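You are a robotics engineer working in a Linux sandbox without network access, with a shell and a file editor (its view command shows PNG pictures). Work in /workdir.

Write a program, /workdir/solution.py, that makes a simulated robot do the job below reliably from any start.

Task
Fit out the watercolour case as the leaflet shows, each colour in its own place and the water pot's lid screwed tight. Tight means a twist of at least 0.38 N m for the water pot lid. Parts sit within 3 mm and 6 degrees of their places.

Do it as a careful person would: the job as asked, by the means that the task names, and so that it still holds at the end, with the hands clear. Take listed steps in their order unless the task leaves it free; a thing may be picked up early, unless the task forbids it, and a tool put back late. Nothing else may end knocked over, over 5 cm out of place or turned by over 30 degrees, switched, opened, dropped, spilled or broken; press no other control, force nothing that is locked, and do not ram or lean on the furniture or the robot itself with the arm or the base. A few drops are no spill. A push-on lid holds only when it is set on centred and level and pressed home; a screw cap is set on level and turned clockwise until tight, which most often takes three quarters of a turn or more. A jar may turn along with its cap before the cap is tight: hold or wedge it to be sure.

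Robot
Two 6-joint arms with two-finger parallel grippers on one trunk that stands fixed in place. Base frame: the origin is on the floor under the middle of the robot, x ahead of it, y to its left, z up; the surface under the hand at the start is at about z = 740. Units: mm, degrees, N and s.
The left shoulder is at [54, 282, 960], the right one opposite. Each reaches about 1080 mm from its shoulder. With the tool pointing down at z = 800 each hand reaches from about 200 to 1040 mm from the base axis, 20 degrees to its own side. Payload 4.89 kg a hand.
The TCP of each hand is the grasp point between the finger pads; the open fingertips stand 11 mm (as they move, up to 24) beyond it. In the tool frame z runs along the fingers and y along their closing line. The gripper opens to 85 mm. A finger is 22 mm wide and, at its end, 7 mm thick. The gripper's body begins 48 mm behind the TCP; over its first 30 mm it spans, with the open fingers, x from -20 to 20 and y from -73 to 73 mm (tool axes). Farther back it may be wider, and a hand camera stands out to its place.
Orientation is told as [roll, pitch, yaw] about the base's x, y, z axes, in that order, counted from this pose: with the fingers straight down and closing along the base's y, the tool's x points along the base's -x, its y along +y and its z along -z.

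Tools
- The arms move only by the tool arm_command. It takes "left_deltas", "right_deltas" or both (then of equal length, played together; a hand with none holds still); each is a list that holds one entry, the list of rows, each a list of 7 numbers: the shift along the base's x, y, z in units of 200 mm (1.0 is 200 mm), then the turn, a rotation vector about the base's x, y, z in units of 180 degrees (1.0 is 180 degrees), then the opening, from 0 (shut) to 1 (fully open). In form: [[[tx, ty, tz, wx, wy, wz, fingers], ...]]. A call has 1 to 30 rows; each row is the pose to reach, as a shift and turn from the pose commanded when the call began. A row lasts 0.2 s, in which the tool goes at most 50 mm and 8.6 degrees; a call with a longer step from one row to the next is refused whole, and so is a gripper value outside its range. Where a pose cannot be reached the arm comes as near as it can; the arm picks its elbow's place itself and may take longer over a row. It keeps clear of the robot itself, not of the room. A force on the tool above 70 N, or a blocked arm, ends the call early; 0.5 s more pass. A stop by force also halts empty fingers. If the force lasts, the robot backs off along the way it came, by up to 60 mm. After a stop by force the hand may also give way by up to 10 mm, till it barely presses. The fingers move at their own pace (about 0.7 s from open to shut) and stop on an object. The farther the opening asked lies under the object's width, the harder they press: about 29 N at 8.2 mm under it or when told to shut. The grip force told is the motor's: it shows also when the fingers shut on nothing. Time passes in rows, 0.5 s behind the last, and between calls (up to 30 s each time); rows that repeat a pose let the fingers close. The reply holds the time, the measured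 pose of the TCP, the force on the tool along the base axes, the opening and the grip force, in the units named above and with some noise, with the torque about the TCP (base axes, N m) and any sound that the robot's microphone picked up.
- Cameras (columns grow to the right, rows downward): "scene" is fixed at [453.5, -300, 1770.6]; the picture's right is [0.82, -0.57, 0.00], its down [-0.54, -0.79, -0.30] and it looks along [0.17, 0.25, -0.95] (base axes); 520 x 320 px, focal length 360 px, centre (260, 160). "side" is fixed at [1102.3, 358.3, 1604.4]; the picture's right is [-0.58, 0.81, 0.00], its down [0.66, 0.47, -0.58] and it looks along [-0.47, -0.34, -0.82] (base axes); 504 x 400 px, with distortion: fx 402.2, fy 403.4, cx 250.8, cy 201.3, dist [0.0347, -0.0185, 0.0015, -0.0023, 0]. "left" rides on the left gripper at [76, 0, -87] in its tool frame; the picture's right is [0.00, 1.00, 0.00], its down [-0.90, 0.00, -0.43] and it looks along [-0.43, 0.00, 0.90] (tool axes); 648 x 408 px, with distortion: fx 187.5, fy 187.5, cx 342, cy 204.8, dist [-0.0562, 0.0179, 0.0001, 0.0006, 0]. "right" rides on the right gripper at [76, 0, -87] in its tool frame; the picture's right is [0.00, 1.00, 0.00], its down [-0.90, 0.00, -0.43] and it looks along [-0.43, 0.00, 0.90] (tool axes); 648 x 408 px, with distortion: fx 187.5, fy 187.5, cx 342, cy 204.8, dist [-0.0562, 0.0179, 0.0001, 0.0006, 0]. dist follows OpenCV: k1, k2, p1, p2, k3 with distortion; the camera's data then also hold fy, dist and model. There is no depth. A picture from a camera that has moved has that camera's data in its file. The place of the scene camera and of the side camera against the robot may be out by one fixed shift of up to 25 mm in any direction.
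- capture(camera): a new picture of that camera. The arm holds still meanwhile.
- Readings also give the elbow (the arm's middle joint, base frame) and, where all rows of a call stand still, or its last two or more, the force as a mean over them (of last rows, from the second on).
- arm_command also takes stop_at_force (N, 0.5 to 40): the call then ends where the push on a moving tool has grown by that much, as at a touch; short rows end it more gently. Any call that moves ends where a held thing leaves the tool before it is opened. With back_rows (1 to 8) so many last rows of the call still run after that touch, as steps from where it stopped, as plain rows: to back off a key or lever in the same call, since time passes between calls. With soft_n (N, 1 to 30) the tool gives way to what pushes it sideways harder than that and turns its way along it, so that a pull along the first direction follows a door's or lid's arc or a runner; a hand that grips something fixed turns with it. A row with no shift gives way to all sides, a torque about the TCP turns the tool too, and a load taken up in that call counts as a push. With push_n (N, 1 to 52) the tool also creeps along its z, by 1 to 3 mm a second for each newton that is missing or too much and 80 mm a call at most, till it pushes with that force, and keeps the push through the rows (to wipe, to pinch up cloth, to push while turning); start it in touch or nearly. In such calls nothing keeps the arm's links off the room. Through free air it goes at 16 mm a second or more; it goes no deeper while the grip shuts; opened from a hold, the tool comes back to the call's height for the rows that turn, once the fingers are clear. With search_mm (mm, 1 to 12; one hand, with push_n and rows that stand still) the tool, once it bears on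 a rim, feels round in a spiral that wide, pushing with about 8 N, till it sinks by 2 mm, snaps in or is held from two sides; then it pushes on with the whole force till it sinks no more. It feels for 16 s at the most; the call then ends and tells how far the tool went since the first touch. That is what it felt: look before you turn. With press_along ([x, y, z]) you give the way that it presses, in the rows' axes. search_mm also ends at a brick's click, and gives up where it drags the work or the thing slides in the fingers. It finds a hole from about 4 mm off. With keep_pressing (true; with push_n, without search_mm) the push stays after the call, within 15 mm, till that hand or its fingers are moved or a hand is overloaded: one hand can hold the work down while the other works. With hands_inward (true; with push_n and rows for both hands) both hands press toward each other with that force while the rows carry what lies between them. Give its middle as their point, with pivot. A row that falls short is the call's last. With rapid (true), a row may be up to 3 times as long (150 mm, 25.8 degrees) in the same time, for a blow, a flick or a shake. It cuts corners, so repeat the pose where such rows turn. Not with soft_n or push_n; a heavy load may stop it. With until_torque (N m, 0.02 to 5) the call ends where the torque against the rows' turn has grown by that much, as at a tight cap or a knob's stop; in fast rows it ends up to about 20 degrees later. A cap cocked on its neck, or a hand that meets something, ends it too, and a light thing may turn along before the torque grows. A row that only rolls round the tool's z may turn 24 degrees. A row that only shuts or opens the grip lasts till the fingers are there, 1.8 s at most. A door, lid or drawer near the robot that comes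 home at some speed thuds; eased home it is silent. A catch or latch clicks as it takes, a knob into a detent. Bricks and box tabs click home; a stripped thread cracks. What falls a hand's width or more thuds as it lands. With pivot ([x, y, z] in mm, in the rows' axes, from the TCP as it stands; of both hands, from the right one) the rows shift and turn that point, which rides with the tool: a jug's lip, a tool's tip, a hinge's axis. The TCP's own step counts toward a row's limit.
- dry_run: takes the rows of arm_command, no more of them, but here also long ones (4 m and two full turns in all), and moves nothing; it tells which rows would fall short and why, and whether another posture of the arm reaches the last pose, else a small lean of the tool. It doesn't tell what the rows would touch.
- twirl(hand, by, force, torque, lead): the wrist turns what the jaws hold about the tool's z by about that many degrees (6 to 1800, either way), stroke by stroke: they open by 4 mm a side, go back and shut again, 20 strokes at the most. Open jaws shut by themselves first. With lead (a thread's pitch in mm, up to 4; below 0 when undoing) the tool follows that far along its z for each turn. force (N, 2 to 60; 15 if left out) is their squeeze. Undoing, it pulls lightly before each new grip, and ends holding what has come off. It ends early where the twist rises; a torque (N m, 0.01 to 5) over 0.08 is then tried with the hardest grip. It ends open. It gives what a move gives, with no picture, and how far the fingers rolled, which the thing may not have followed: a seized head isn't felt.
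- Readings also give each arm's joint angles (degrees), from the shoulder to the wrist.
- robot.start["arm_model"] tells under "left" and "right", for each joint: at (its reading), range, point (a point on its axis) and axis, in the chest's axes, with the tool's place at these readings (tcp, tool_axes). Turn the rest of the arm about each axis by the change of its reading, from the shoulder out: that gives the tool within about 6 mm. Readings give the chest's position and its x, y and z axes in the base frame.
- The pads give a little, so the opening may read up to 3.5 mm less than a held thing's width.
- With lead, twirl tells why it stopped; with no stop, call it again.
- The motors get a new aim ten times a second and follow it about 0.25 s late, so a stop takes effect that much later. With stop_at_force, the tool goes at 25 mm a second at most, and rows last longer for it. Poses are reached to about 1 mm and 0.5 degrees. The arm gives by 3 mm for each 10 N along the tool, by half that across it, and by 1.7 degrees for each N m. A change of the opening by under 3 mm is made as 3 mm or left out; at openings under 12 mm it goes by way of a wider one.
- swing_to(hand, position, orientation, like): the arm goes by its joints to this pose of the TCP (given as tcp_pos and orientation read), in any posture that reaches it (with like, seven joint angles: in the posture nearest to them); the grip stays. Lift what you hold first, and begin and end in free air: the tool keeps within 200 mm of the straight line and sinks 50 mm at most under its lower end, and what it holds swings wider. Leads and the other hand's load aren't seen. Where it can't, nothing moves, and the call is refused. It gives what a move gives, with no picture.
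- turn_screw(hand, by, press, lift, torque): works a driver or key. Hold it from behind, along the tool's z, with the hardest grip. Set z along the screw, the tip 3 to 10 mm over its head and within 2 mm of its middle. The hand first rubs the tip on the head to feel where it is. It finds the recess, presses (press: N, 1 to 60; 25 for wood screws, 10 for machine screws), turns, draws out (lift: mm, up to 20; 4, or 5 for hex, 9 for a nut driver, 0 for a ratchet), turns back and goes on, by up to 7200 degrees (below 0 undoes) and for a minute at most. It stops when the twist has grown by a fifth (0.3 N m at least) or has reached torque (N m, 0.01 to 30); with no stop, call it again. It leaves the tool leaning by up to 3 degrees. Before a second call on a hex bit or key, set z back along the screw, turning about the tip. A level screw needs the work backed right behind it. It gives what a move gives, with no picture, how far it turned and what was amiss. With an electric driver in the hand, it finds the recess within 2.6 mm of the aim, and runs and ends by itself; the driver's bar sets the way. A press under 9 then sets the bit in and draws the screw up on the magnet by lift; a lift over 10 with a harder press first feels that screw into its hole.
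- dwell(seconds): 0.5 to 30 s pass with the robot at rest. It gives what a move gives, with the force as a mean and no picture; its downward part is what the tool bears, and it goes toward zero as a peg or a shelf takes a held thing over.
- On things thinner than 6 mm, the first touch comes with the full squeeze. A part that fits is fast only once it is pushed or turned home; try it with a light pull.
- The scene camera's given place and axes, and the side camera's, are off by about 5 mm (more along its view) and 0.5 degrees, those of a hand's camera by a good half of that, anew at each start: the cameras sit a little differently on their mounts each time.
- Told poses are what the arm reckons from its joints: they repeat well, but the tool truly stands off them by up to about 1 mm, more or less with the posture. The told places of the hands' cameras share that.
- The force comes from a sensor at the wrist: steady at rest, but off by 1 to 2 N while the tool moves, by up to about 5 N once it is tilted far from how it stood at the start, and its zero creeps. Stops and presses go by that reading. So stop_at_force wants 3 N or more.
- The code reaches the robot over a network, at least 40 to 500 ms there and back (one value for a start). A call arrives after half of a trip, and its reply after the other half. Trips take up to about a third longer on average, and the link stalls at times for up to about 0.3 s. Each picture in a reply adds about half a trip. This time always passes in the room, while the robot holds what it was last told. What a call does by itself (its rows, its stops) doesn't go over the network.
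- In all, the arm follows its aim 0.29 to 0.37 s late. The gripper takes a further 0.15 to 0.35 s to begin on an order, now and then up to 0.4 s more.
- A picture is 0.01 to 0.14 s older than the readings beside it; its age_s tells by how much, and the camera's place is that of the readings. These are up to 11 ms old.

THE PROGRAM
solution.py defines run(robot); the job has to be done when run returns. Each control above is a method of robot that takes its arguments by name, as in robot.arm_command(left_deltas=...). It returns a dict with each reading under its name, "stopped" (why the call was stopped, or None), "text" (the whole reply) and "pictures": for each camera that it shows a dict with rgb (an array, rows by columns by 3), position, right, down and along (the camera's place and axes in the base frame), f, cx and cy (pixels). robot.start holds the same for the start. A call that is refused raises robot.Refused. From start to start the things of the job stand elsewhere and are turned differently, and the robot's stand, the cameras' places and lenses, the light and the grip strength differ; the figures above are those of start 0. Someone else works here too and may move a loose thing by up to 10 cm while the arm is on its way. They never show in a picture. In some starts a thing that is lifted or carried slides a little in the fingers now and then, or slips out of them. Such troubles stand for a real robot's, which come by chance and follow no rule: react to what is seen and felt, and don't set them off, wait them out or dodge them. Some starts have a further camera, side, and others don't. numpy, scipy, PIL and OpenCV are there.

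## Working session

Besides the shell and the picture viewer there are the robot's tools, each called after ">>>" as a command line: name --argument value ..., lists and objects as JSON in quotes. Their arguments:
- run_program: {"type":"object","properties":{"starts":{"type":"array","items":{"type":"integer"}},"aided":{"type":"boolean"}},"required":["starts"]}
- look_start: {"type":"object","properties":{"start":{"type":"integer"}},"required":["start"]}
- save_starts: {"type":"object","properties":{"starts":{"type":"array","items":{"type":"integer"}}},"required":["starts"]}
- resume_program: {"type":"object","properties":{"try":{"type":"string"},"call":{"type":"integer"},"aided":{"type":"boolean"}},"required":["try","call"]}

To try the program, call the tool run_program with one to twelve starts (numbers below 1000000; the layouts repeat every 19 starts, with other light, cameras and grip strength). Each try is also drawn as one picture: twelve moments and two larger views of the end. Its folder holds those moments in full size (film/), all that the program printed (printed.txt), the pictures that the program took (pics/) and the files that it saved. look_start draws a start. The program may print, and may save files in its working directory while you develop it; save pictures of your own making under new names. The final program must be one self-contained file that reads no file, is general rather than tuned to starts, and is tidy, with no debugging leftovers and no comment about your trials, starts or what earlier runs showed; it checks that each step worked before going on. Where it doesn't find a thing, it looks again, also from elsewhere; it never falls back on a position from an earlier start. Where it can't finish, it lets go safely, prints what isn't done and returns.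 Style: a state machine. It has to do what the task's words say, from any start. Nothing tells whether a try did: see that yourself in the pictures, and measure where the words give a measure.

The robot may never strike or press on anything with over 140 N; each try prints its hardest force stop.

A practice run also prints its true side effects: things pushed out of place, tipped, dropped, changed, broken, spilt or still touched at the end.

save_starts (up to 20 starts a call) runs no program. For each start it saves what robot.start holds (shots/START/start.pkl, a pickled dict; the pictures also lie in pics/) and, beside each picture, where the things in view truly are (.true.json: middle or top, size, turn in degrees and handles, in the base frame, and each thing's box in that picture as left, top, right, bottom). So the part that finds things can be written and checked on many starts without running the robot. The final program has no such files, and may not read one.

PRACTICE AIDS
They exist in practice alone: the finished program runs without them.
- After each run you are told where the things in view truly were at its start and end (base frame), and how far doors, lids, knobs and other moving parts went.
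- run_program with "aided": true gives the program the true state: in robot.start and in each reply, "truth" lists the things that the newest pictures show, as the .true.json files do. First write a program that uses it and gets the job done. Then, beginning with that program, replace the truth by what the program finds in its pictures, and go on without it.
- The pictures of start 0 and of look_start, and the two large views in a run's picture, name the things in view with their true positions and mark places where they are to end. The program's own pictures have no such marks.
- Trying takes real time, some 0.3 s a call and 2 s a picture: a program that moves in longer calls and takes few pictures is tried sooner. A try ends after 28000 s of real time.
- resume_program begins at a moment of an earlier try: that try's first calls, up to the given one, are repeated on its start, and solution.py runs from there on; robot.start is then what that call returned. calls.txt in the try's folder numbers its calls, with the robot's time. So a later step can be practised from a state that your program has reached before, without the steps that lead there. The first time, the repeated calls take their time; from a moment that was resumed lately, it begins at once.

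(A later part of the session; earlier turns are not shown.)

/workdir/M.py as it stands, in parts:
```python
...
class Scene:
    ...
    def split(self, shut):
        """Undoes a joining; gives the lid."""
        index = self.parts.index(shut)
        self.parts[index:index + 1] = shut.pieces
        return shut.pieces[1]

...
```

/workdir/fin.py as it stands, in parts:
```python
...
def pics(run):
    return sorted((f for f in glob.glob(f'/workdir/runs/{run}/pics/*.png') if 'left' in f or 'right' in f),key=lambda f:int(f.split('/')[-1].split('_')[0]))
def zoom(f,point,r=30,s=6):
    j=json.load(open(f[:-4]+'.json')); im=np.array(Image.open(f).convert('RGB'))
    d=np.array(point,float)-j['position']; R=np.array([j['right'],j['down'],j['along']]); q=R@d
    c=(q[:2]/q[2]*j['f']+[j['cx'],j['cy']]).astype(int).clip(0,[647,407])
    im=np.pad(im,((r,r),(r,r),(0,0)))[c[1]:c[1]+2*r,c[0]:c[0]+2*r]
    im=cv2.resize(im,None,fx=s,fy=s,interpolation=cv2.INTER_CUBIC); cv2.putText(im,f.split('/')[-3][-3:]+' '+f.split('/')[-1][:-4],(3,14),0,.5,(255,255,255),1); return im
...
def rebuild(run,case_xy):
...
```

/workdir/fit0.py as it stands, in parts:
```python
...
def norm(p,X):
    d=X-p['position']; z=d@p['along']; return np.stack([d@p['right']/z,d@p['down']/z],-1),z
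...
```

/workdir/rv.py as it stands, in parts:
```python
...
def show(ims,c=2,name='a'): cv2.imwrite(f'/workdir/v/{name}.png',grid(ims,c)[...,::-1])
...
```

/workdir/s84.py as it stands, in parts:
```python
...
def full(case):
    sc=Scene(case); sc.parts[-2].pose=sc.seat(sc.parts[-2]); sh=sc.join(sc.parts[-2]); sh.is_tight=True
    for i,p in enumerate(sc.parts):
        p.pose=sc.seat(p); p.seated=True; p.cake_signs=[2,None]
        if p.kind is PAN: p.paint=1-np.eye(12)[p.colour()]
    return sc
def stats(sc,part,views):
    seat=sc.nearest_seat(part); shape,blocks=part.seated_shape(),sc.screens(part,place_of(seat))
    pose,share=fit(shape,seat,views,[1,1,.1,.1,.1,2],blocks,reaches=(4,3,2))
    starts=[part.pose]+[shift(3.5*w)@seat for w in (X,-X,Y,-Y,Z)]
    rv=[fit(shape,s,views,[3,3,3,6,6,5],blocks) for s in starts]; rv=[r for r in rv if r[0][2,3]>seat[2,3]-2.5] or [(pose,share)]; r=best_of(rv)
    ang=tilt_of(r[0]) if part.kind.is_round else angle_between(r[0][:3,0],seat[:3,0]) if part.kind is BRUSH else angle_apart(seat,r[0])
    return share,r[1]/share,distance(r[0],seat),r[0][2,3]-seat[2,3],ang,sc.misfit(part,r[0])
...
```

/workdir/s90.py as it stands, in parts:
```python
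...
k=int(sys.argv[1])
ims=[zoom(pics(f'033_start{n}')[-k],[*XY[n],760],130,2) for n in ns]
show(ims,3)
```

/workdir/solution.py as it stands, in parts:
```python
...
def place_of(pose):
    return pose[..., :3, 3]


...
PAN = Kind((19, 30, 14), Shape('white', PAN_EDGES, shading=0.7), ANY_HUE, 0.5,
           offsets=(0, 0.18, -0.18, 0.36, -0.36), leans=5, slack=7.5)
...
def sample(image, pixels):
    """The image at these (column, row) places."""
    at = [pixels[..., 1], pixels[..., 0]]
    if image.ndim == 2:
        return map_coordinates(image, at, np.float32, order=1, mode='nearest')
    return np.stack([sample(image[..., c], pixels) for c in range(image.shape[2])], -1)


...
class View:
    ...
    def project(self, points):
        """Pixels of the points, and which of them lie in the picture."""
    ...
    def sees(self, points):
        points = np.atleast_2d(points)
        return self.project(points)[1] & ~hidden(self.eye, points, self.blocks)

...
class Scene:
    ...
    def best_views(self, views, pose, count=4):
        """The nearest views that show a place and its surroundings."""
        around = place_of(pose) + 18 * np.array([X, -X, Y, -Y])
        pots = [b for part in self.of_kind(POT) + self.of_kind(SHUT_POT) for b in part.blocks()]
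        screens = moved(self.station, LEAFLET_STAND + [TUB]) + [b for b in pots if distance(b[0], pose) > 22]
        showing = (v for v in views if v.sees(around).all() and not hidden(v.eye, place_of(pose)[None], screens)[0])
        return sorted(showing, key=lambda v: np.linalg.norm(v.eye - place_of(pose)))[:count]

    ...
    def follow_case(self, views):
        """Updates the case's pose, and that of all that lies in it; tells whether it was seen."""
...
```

View /workdir/v/a.png

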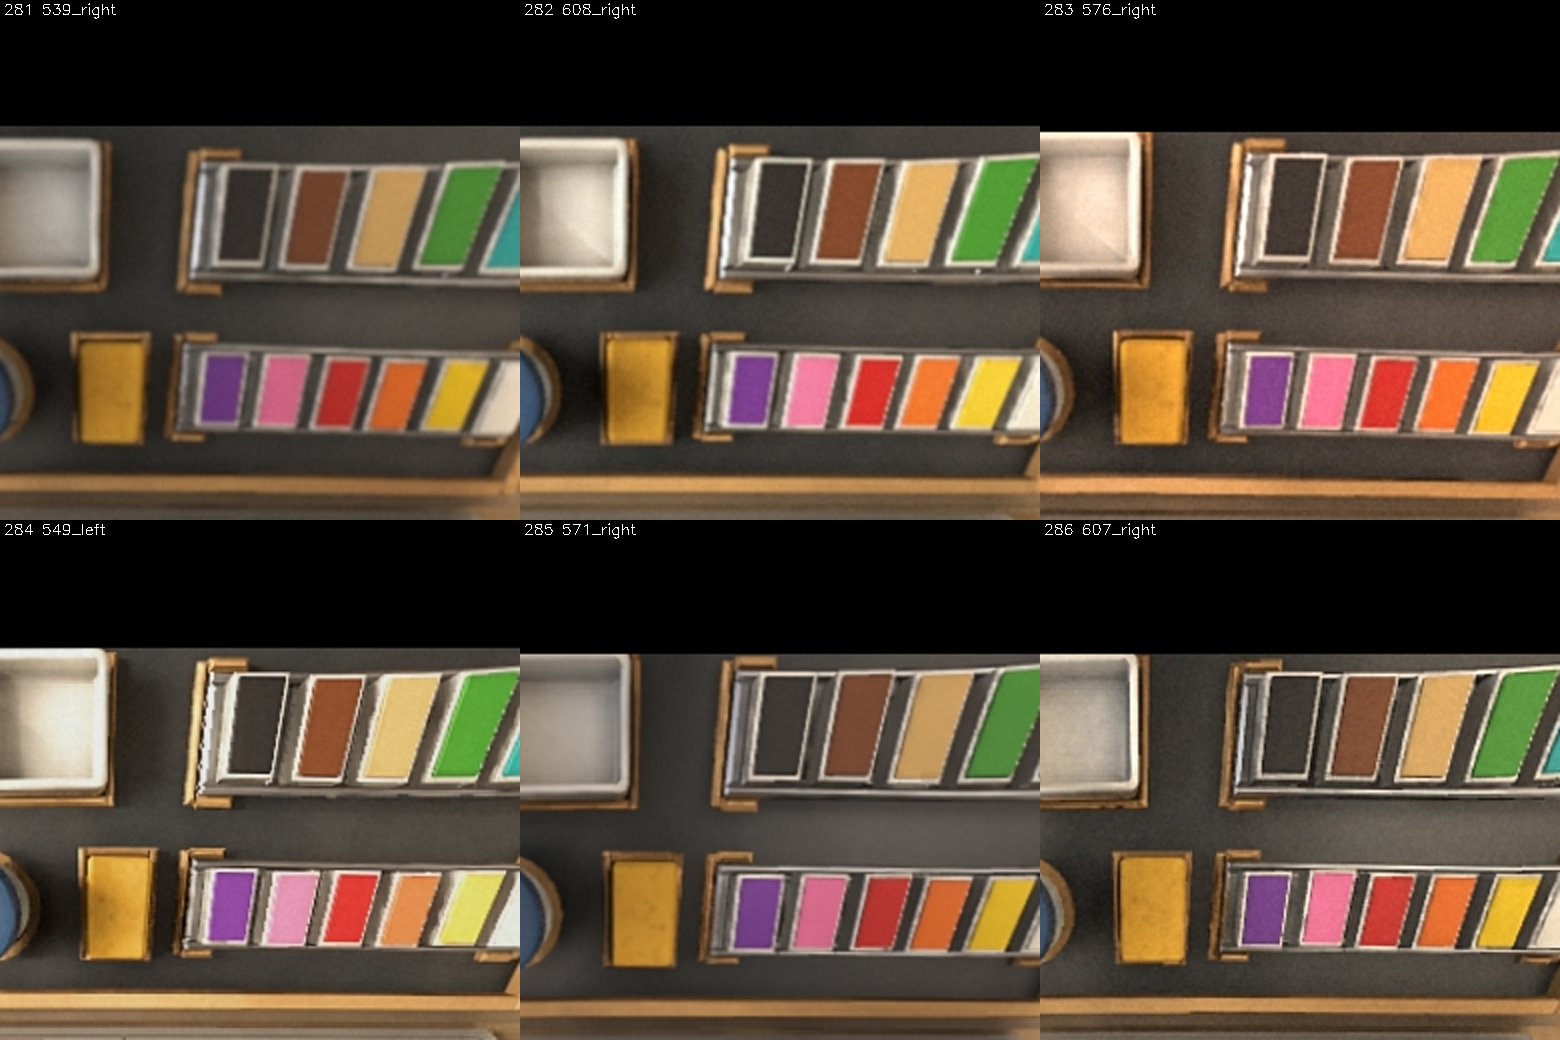

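```bash
cd /workdir; ls runs/033_start281/film; cat > s91.py <<'E'
from fin import *
import sys
ns=[int(a) for a in sys.argv[2:]]
ks=[int(a) for a in sys.argv[1].split(',')]
ims=[]
for n in ns:
    for k in ks:
        f=pics(f'033_start{n}')[-k]; im=np.array(Image.open(f).convert('RGB'))[:250,60:620].copy()
        cv2.putText(im,f'{n} '+f.split('/')[-1][:-4],(3,14),0,.5,(255,255,255),1); ims.append(im)
show(ims,len(ks) if len(ks)>1 else 3)
E
python s91.py 1,2,3,4 281 282 283
```

```text
00_0s.png
01_40s.png
02_71s.png
03_109s.png
04_167s.png
05_234s.png
06_295s.png
07_408s.png
08_567s.png
09_742s.png
10_829s.png
11_956s.png
```

View /workdir/v/a.png

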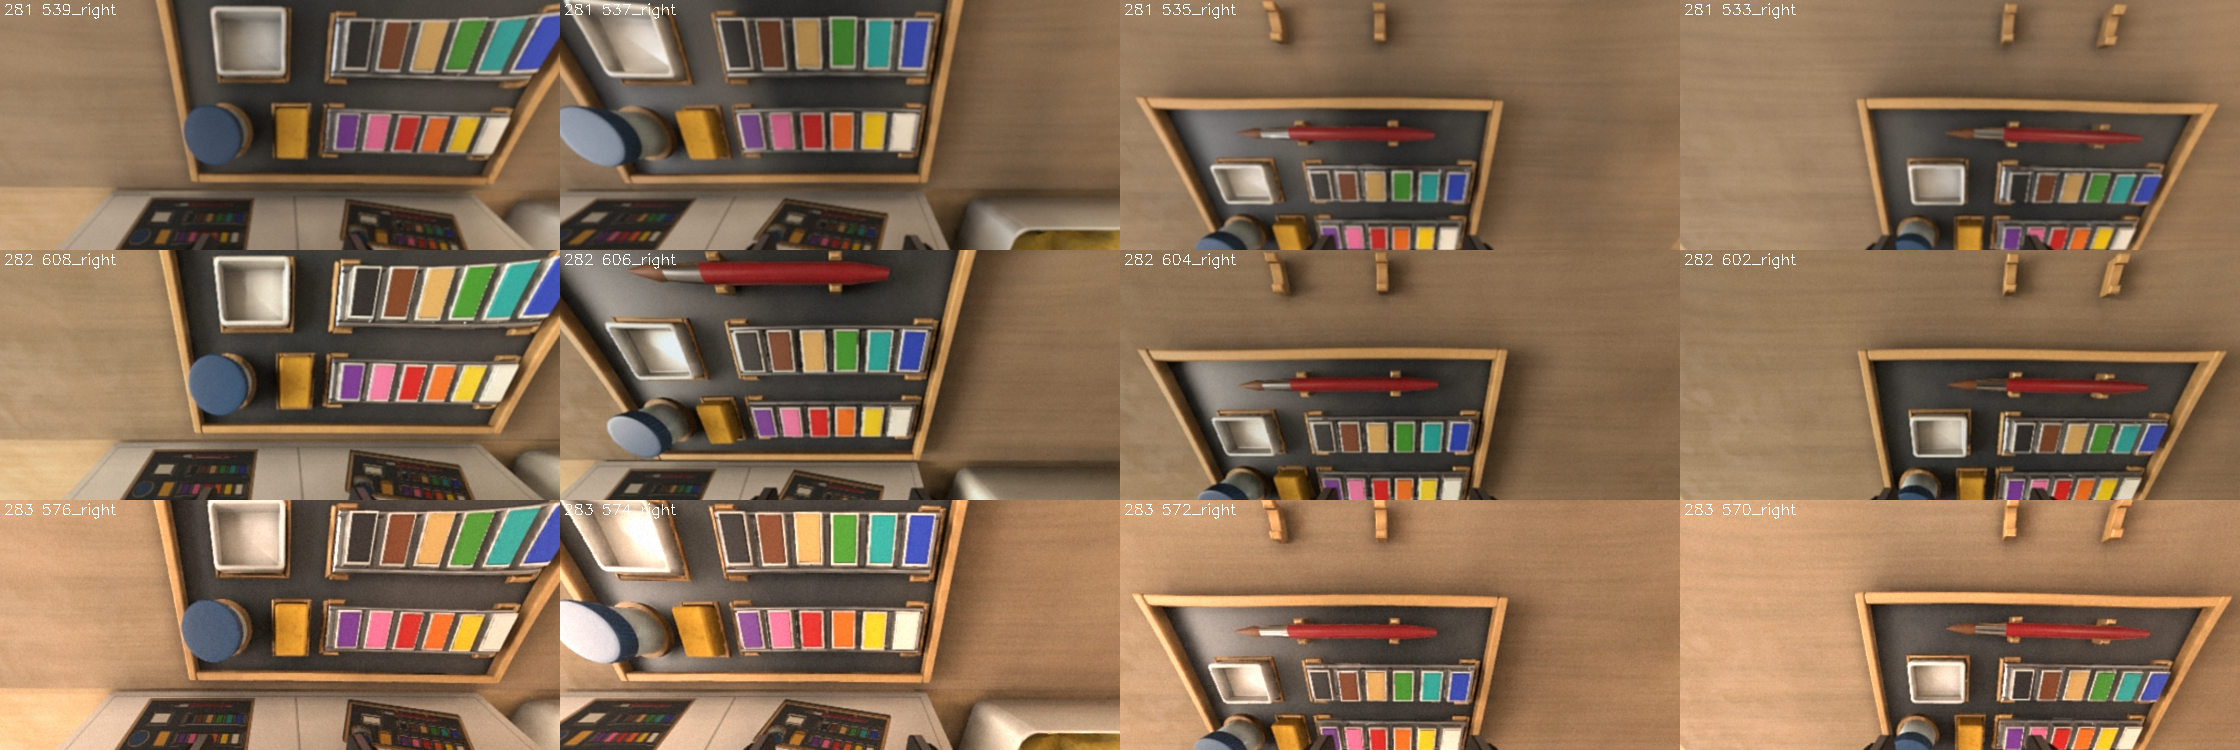

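```bash
cd /workdir; python s91.py 1,2,3 284 285 286 287 288; cp v/a.png v/b.png; python s91.py 1,2,3 289 290 291 292; cat s84.py | head -40
```

```text
from fin import *
import re,sys
def casexy(run):
    return CASES[run]
C={250:(714,40),251:(815,-10),252:(715,-9),253:(816,40),254:(665,-10),255:(813,39),256:(715,-160),257:(665,40),258:(715,40),259:(665,-60),260:(815,-160),261:(815,-10)}
def full(case):
    sc=Scene(case); sc.parts[-2].pose=sc.seat(sc.parts[-2]); sh=sc.join(sc.parts[-2]); sh.is_tight=True
    for i,p in enumerate(sc.parts):
        p.pose=sc.seat(p); p.seated=True; p.cake_signs=[2,None]
        if p.kind is PAN: p.paint=1-np.eye(12)[p.colour()]
    return sc
def stats(sc,part,views):
    seat=sc.nearest_seat(part); shape,blocks=part.seated_shape(),sc.screens(part,place_of(seat))
    pose,share=fit(shape,seat,views,[1,1,.1,.1,.1,2],blocks,reaches=(4,3,2))
    starts=[part.pose]+[shift(3.5*w)@seat for w in (X,-X,Y,-Y,Z)]
    rv=[fit(shape,s,views,[3,3,3,6,6,5],blocks) for s in starts]; rv=[r for r in rv if r[0][2,3]>seat[2,3]-2.5] or [(pose,share)]; r=best_of(rv)
    ang=tilt_of(r[0]) if part.kind.is_round else angle_between(r[0][:3,0],seat[:3,0]) if part.kind is BRUSH else angle_apart(seat,r[0])
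    return share,r[1]/share,distance(r[0],seat),r[0][2,3]-seat[2,3],ang,sc.misfit(part,r[0])
if __name__=='__main__':
  out=[]
  for n in eval(sys.argv[1]):
    if n>=250:
        case,F,get=rebuild('031_start%d'%n,C[n]); vs=[get(k) for k in sorted(F)[-4:]]
    else:
        V=load(sys.argv[2]+'_start%d'%n); ks=sorted(V)[-4:]; vs=[V[k]['view'] for k in ks]; case=V[ks[0]]['case']
    sc=full(case); sc.follow_case(sc.best_views(vs,sc.case))
    for p in sc.parts[2:]:
        near=sc.best_views(vs,p.pose)
        if len(near)>1 and np.linalg.norm(near[1].eye-place_of(p.pose))<280: out.append((n,p.step.name,len(near),*stats(sc,p,near)))
        else: print(n,p.step.name,'not checked',len(near))
  pickle.dump(out,open('cache/seat%s.pkl'%sys.argv[2],'wb'))
```

View /workdir/v/b.png

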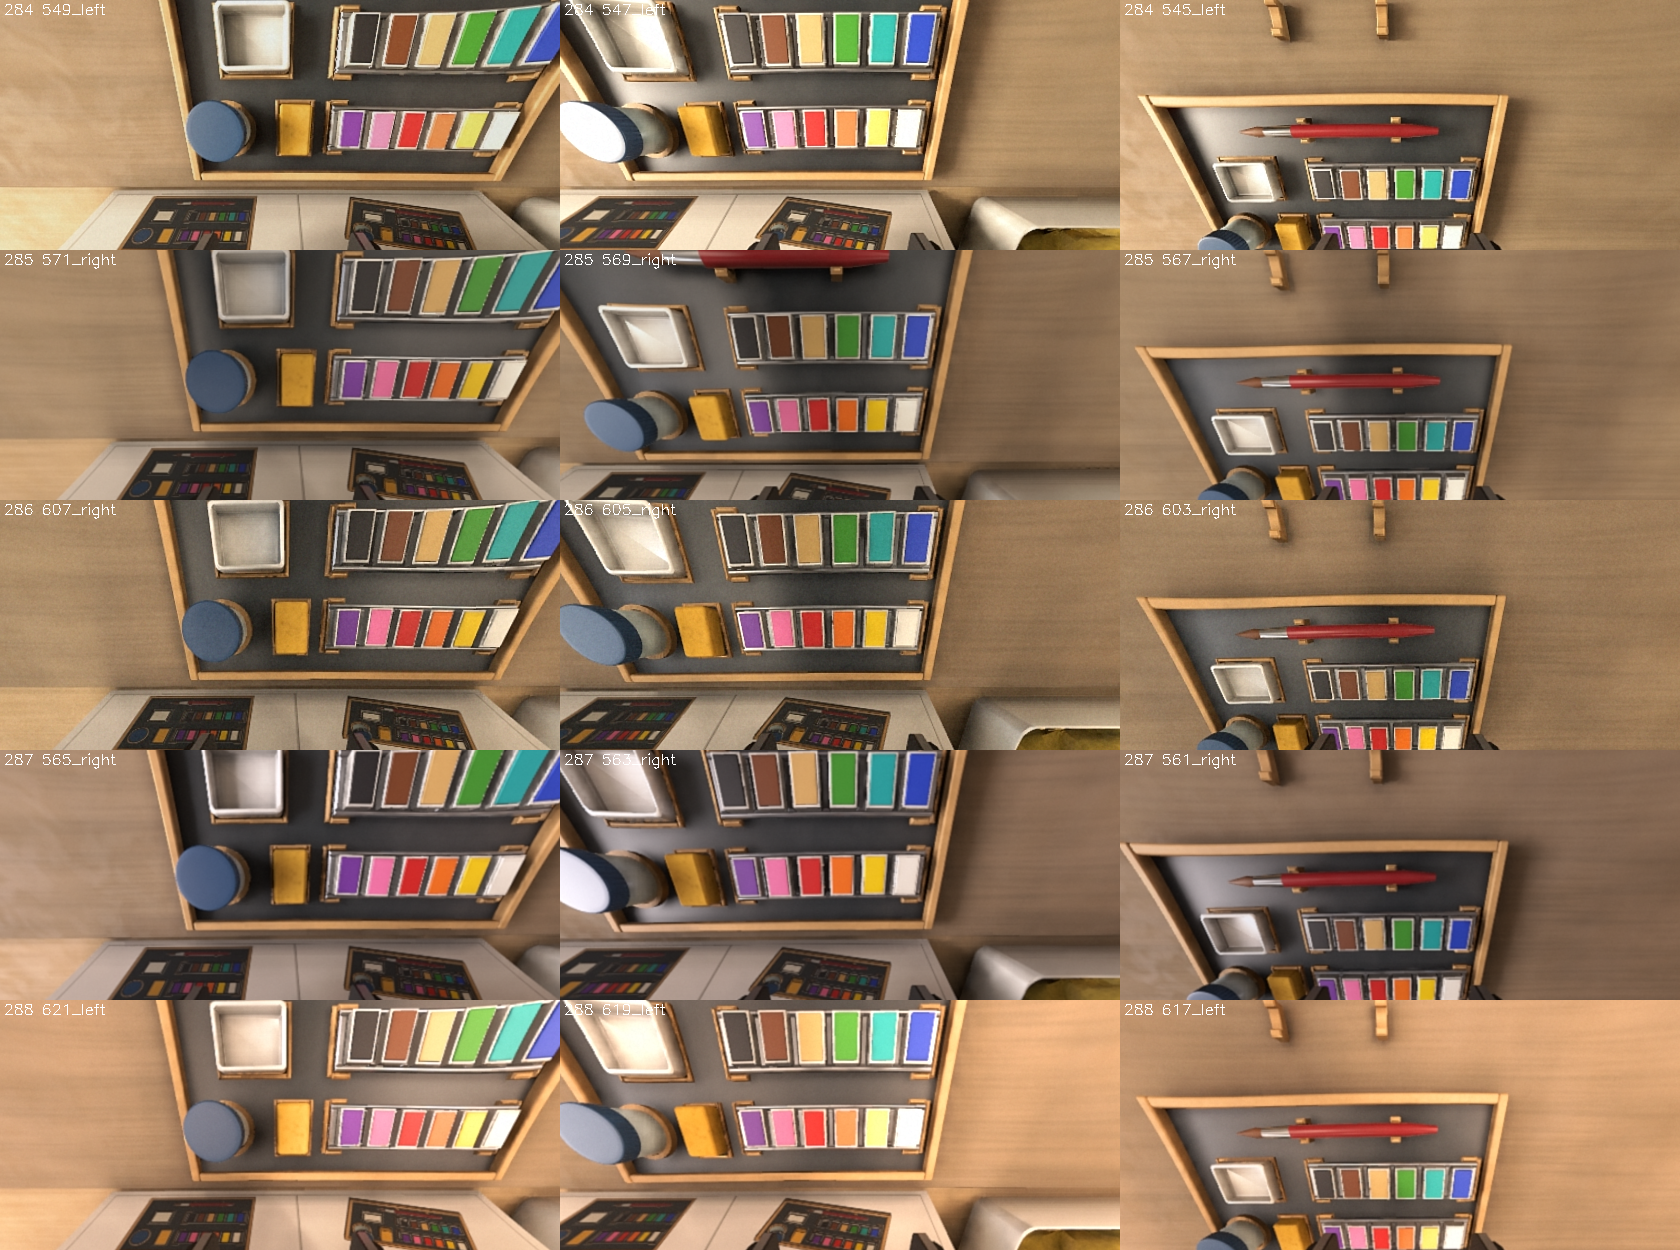

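View /workdir/v/a.png

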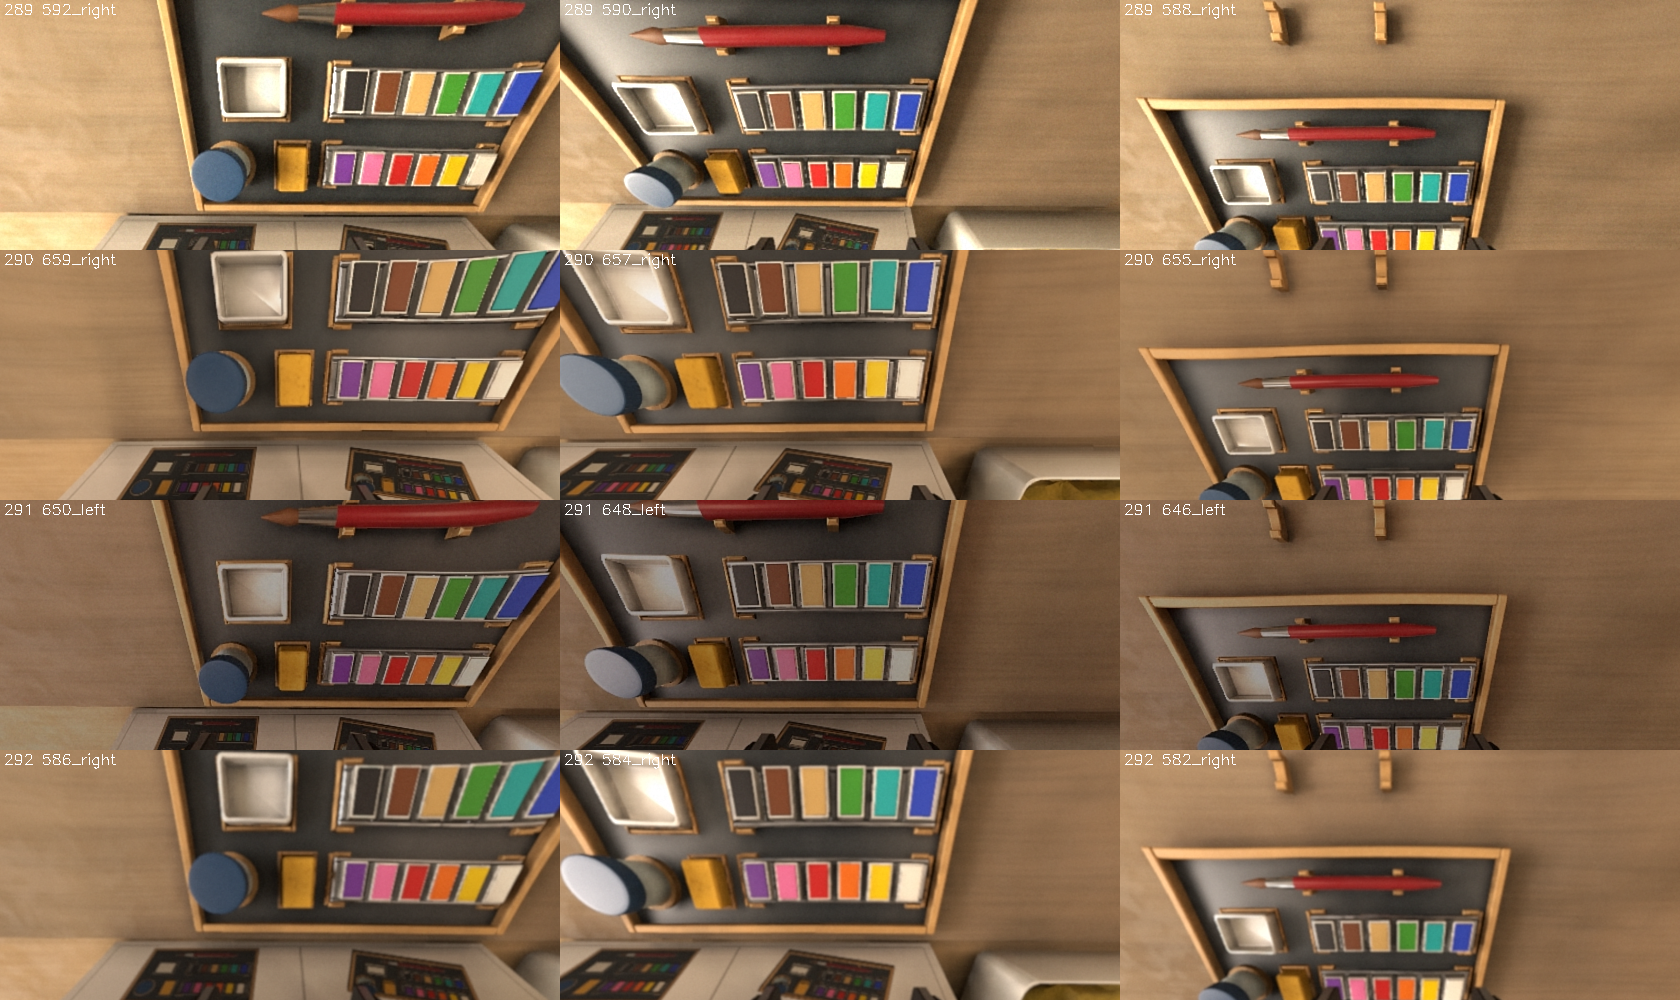

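```bash
cd /workdir; cat > s92.py <<'E'
from s84 import *
XY={281:(665,-60),282:(815,-110),283:(713,-11),284:(715,40),285:(765,-60),286:(715,-160),287:(715,-10),288:(714,40),289:(815,-10),290:(715,-10),291:(814,40),292:(665,-11)}
n=int(sys.argv[1])
case,F,get=rebuild('033_start%d'%n,XY[n]); vs=[get(k) for k in sorted(F)[-4:]]
sc=full(case); sc.follow_case(sc.best_views(vs,sc.case)); s=f'{n}: '; pans=[]
for p in sc.parts[2:]:
    near=sc.best_views(vs,p.pose)
    if len(near)<2: s+=f'{p.step.name} unchecked; '; continue
    r=stats(sc,p,near)
    if p.kind is PAN: pans.append(r)
    else: s+='%s d%.1f z%.1f a%.1f; '%(p.step.name,r[2],r[3],r[4])
pans=np.array(pans); print(s+'pans max d%.1f a%.1f'%(pans[:,2].max(),pans[:,4].max()))
E
nproc; seq 281 292 | OMP_NUM_THREADS=1 timeout 400 xargs -P4 -n1 python s92.py | sort; cat runs/033_start28{8,1}/printed.txt | tail -30; cmp solution.py runs/033_start292/solution.py && echo same
```

```text
2
281: sponge d0.7 z-0.1 a4.6; dish d0.5 z-0.1 a0.8; shut water pot d0.4 z-0.4 a0.9; brush d1.3 z2.0 a1.7; pans max d1.6 a4.2
282: sponge d1.0 z-1.5 a3.9; dish d0.8 z-0.2 a1.6; shut water pot d0.5 z-0.7 a0.3; brush d1.4 z1.8 a1.6; pans max d1.5 a4.3
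283: sponge d1.2 z-2.0 a2.1; dish d0.6 z0.6 a1.7; shut water pot d0.5 z-0.1 a0.2; brush d1.3 z2.1 a1.6; pans max d0.9 a3.3
284: sponge d0.9 z-1.3 a3.0; dish d0.2 z0.3 a1.2; shut water pot d0.7 z0.5 a0.7; brush d2.0 z2.6 a2.0; pans max d1.0 a2.7
285: sponge d0.5 z-1.8 a2.1; dish d0.5 z-0.6 a1.0; shut water pot d0.1 z-1.0 a1.6; brush d0.9 z1.6 a1.5; pans max d1.0 a4.3
286: sponge d0.5 z2.1 a9.2; dish d0.3 z-1.2 a1.4; shut water pot d0.5 z-1.2 a0.8; brush d0.4 z1.0 a1.2; pans max d0.8 a1.9
287: sponge d1.3 z-1.3 a1.5; dish d0.4 z0.5 a1.0; shut water pot d0.1 z-0.1 a0.8; brush d1.8 z1.9 a1.7; pans max d1.8 a4.7
288: sponge d1.4 z0.9 a7.7; dish d0.6 z-0.3 a0.9; shut water pot d0.7 z-0.2 a1.4; brush d1.4 z1.4 a1.9; pans max d1.6 a4.8
289: sponge d0.7 z-2.2 a3.5; dish d0.8 z-0.5 a1.3; shut water pot d1.0 z-0.6 a1.8; brush d1.0 z1.8 a1.4; pans max d1.0 a5.5
290: sponge d0.6 z0.9 a7.9; dish d0.7 z-0.9 a0.7; shut water pot d0.4 z-1.1 a1.2; brush d1.5 z1.4 a1.5; pans max d1.1 a2.2
291: sponge d0.8 z-1.2 a6.1; dish d0.7 z-1.3 a1.3; shut water pot d1.7 z-1.6 a1.2; brush d0.9 z1.9 a1.1; pans max d1.9 a1.5
292: sponge d1.2 z0.5 a8.4; dish d0.5 z-0.0 a1.0; shut water pot d0.7 z-0.5 a0.7; brush d2.1 z2.2 a1.6; pans max d1.3 a3.1
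Setback with the back rail: stopped in row 11 (right hand): the held thing left the tool; the commanded pose is now the measured one
Setback with the pink pan: it does not go into its seat
The case is fitted out.
The case is fitted out.
same
```

```bash
cd /workdir; grep -n -i "sponge" solution.py; ls runs | tail -40; cat > s93.py <<'E'
from fin import *
XY={281:(665,-60),282:(815,-110),283:(713,-11),284:(715,40),285:(765,-60),286:(715,-160),287:(715,-10),288:(714,40),289:(815,-10),290:(715,-10),291:(814,40),292:(665,-11)}
from s84 import full
ims=[]
for n in (286,288,290,292,283,287):
    case,F,get=rebuild('033_start%d'%n,XY[n]); sc=full(case); p=[q for q in sc.parts if q.step.name=='sponge'][0]
    for k in sorted(F)[-2:]: ims.append(zoom(F[k],place_of(p.pose),42,5))
show(ims,4)
E
python s93.py
```

```text
289:SPONGE_AT, DISH_AT, RING_AT = (46.0, -56.3), (-17.0, -88.2), (46.0, -114.2)
302:        for (x, y), a, b in ((SPONGE_AT, 20.75, 13.7), (DISH_AT, 20.75, 26.75)):
389:SPONGE = Kind((40, 26, 20), Shape('yellow', box_edges((19.3, 12.3, -9), (19.7, 13, 9.5))), YELLOW, 3.0,
421:    return steps + [Step('sponge', SPONGE, shift(SPONGE_AT, FLOOR + 10)),
906:    """The best account of a part that lies near a guessed pose; only pans and the sponge tumble easily."""
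913:    doubt = 1.3 if kind not in (PAN, SPONGE) and tilt_of(second.pose) > tilt_of(first.pose) + 45 else 1.05
1221:        for kind in (RAIL, BRUSH, SHUT_POT, POT, LID, DISH, SPONGE):
030_start244
030_start245
030_start246
030_start247
030_start248
030_start249
031_start250
031_start251
031_start252
031_start253
031_start254
031_start255
031_start256
031_start257
031_start258
031_start259
031_start260
031_start261
032_start270
032_start271
032_start272
032_start273
032_start274
032_start275
032_start276
032_start277
032_start278
032_start279
033_start281
033_start282
033_start283
033_start284
033_start285
033_start286
033_start287
033_start288
033_start289
033_start290
033_start291
033_start292
```

View /workdir/v/a.png

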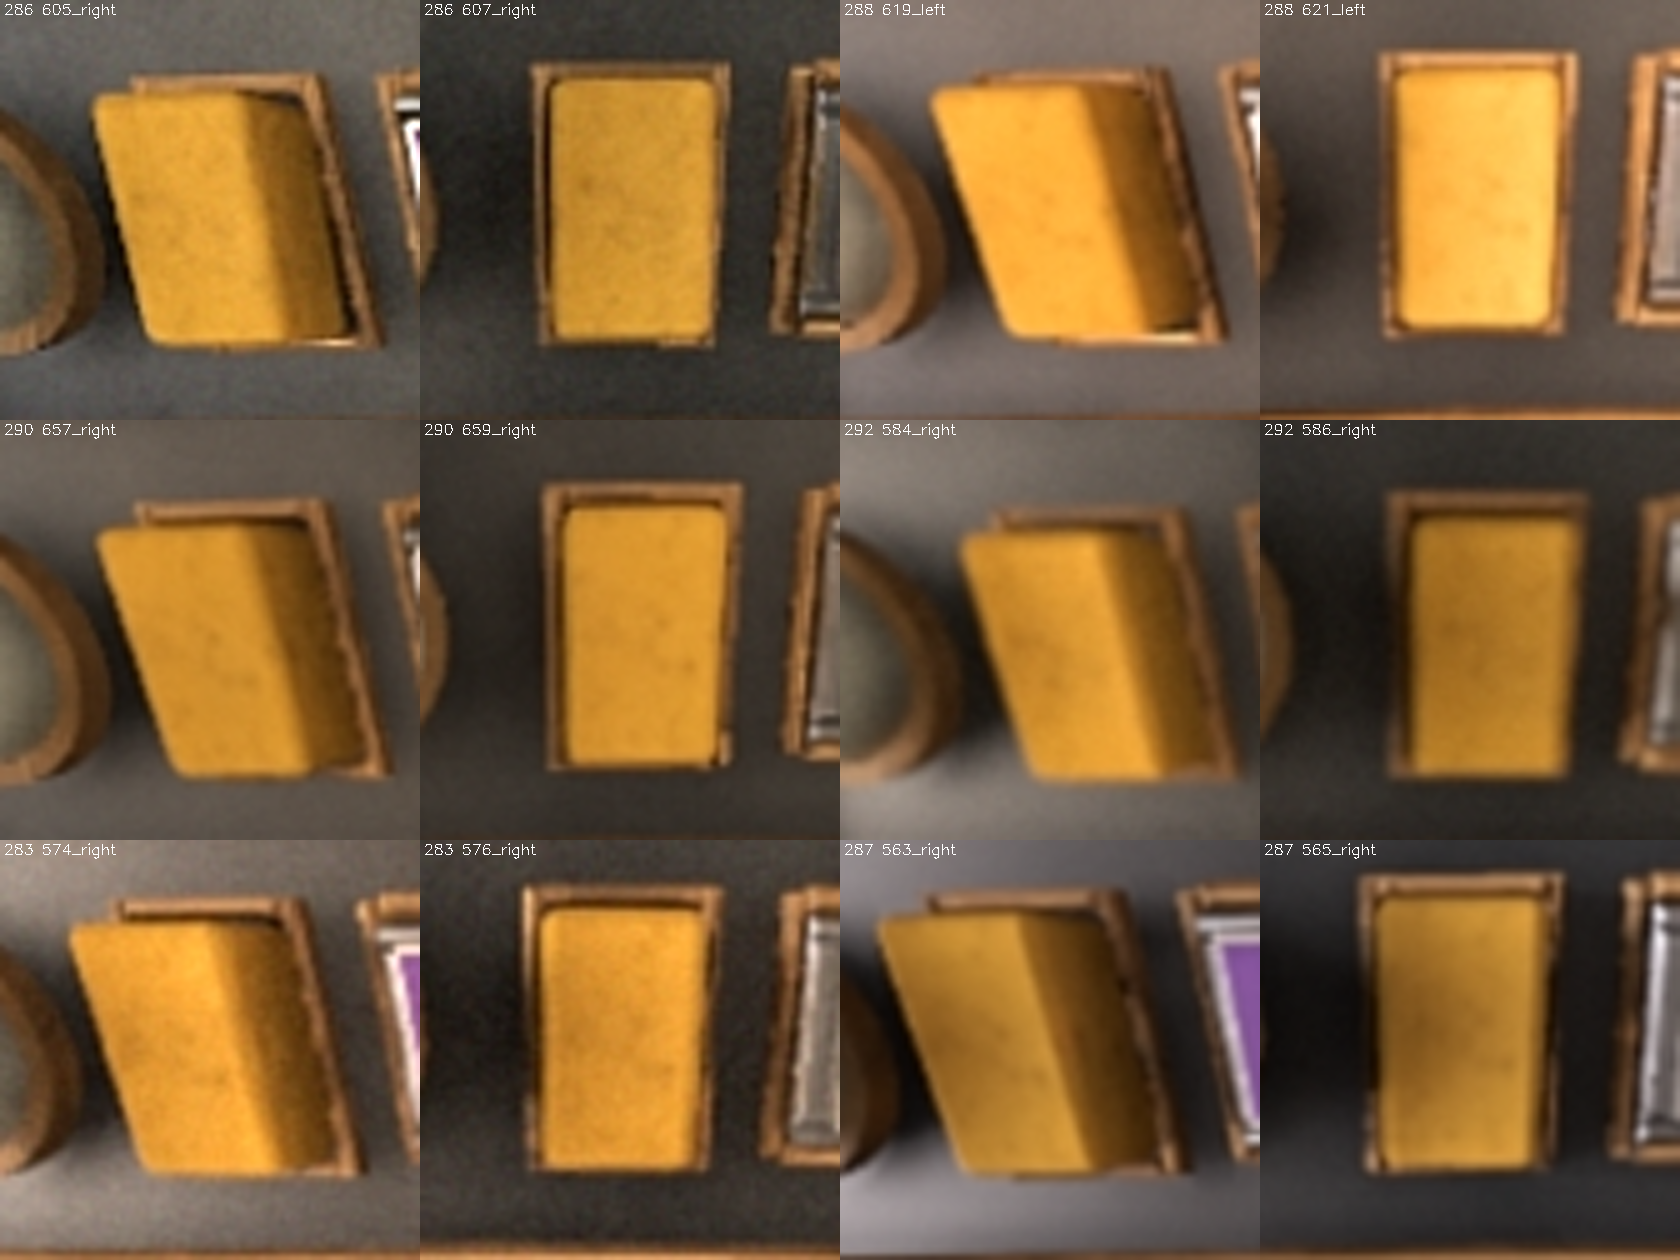

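```bash
cd /workdir; cat > s94.py <<'E'
from fin import *
XY={281:(665,-60),282:(815,-110),283:(713,-11),284:(715,40),285:(765,-60),286:(715,-160),287:(715,-10),288:(714,40),289:(815,-10),290:(715,-10),291:(814,40),292:(665,-11)}
from s84 import full
import sys
ims=[]
for n in map(int,sys.argv[1:]):
    case,F,get=rebuild('033_start%d'%n,XY[n]); sc=full(case); p=[q for q in sc.parts if q.step.name=='sponge'][0]; c=place_of(p.pose)
    L=[]
    for k in sorted(F)[-60:]:
        v=get(k); d=v.eye-c
        if v.sees(c[None]+[0,0,10])[0] and np.linalg.norm(d)<260:
            px=sample(v.rgb,v.project(c[None]+[0,0,10])[0])[0]
            if px[0]>1.8*px[2]: L.append((k,d))
    print(n,[(k,d.round().astype(int).tolist()) for k,d in L])
    L=sorted(L,key=lambda e:np.linalg.norm(e[1]))[:10]
    for k,d in sorted(L,key=lambda e:e[0]):
        r=int(5200/np.linalg.norm(d))+4; im=cv2.resize(zoom(F[k],c,r,6),(330,330)); cv2.putText(im,str(d.round().astype(int)),(3,322),0,.5,(255,255,255),1); ims.append(im)
    while len(ims)%5: ims.append(ims[-1]*0)
show(ims,5)
E
python s94.py 286 283; head -5 runs/033_start286/calls.txt; sed -n 385,392p solution.py; grep -n "def \|^class " solution.py | sed -n '150,330p'
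```

```text
286 [(338, [0, 122, 155]), (420, [-60, 149, 160]), (436, [-61, 122, 160]), (447, [-84, 0, 126]), (453, [-84, 0, 144]), (471, [-61, -106, 150]), (489, [-75, -58, 138]), (494, [-76, -58, 158]), (496, [-29, -143, 159]), (578, [-75, -59, 164]), (583, [-75, -59, 181]), (587, [-190, -9, 148]), (593, [-110, 0, 133]), (598, [-111, 1, 153]), (600, [-120, -8, 172]), (603, [-121, 123, 172]), (605, [-11, 123, 172]), (607, [-9, -8, 172])]
283 [(406, [-57, -144, 143]), (412, [-77, 1, 131]), (417, [-76, 0, 151]), (451, [-77, -58, 138]), (456, [-77, -58, 158]), (459, [-25, -122, 158]), (461, [-121, -155, 138]), (545, [-78, -60, 163]), (553, [-76, -56, 182]), (563, [-113, 0, 132]), (568, [-114, 1, 152]), (570, [-121, -10, 171]), (572, [-122, 123, 171]), (574, [-12, 123, 171]), (576, [-12, -8, 171])]
1 1.3 s arm_command
2 2.8 s arm_command
3 2.9 s capture
4 6.4 s arm_command
5 6.5 s capture
RAIL = Kind((161, 37, 8), Shape('grey', box_edges((80.5, 18.5, 1), (80.5, 18.5, 2.5), (78, 17, 5))), GREY, 2.0,
            offsets=(0, 0.12, -0.12, 0.24, -0.24, 0.34, -0.34))
PAN = Kind((19, 30, 14), Shape('white', PAN_EDGES, shading=0.7), ANY_HUE, 0.5,
           offsets=(0, 0.18, -0.18, 0.36, -0.36), leans=5, slack=7.5)
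SPONGE = Kind((40, 26, 20), Shape('yellow', box_edges((19.3, 12.3, -9), (19.7, 13, 9.5))), YELLOW, 3.0,
              offsets=(0, 0.2, -0.2), give=9.5)
DISH = Kind((52, 40, 15), Shape('white', box_edges((24, 18, -7.5), (26, 20, 7.5)), shading=0.7), WHITE, 1.5,
            offsets=(0, 0.2, -0.2), slack=4)
1314:    def play(self, poses, **options):
1333:    def go(self, *goals):
1344:    def withdraw(self, way):
1350:    def feel(self, goal, creep, step, force):
1356:    def press(self, poses, force, **options):
1365:    def idle_torque(self):
1373:    def is_laden(self):
1377:    def set_jaws(self, opening):
1381:    def look(self):
1399:def handholds(kind, seating):
1416:def rolled(grip, degrees):
1428:def swivel(tool):
1435:class Planner:
1438:    def __init__(self, scene, arms, part):
1443:    def while_time_lasts(self, options):
1446:    def allows(self, arm, tool, opening, width):
1451:    def can_take(self, arm, grip, pose):
1455:    def can_put(self, arm, grip, target):
1459:    def grips(self, pose, seating):
1478:    def seat_for(self, arm, grip):
1490:    def is_seat_free(self):
1493:    def direct(self, pose):
1501:    def spots(self):
1513:    def rests(self, arm, grip, roll):
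1532:    def lies_free(self, pose):
1537:    def leads_on(self, pose, rolls):
1547:    def rest_for(self, arm, grip, rolls, options=(0,)):
1555:    def detour(self, pose, rolls=2, suits=lambda grip: True):
1567:    def straddles(self, tool, grip):
1571:    def askew(self, pose):
1582:    def topple(self, pose):
1596:    def nudge(self, pose):
1615:    def peeps(self, pan):
1628:def route(arm, goal, ground, obstacles, load):
1630:    def raised(tool, height, back):
1648:def vantage(arm, point, height, obstacles):
1658:def side_views(arm, hover, obstacles):
1668:def plan_clamp(planner, left, right, grip):
1693:class Job:
1696:    def __init__(self, robot):
1702:    def run(self):
1716:    def move(self, arm, goal, extra=()):
1723:    def park(self, arm):
1728:    def travel(self, arm, goal):
1733:    def tour(self, arm, points, height):
1744:    def sweep(self, arm, height=210, offset=0):
1750:    def views_of(self, pose, reach, height):
1759:    def find_case(self, arm):
1772:    def study_case(self, arm, case):
1788:    def set_up(self):
1802:    def seek(self):
1819:    def due_parts(self):
1827:    def choose(self):
1842:    def make_plan(self):
1856:    def look(self):
1881:    def peep(self):
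1899:    def holds(self):
1904:    def miss(self, grip, trouble):
1910:    def enclose(self, arm, grip):
1919:    def grasp(self, arm, grip):
1930:    def nudge(self):
1942:    def take(self):
1957:    def let_go(self, arm, opening):
1964:    def bring(self):
1984:    def lower(self, depth):
1992:    def lay(self):
2000:    def topple(self):
2009:    def seat(self):
2024:    def check(self):
2038:    def set_lid_on(self):
2058:    def start_thread(self):
2069:    def lift_pot(self):
2078:    def hand_blocks(self, arm):
2081:    def clamp_pot(self):
2103:    def tighten(self):
2128:    def unclamp(self):
2136:    def hand_back(self):
2151:    def recover(self):
2172:    def inspect(self):
2178:    def finish(self):
2185:def run(robot):
```

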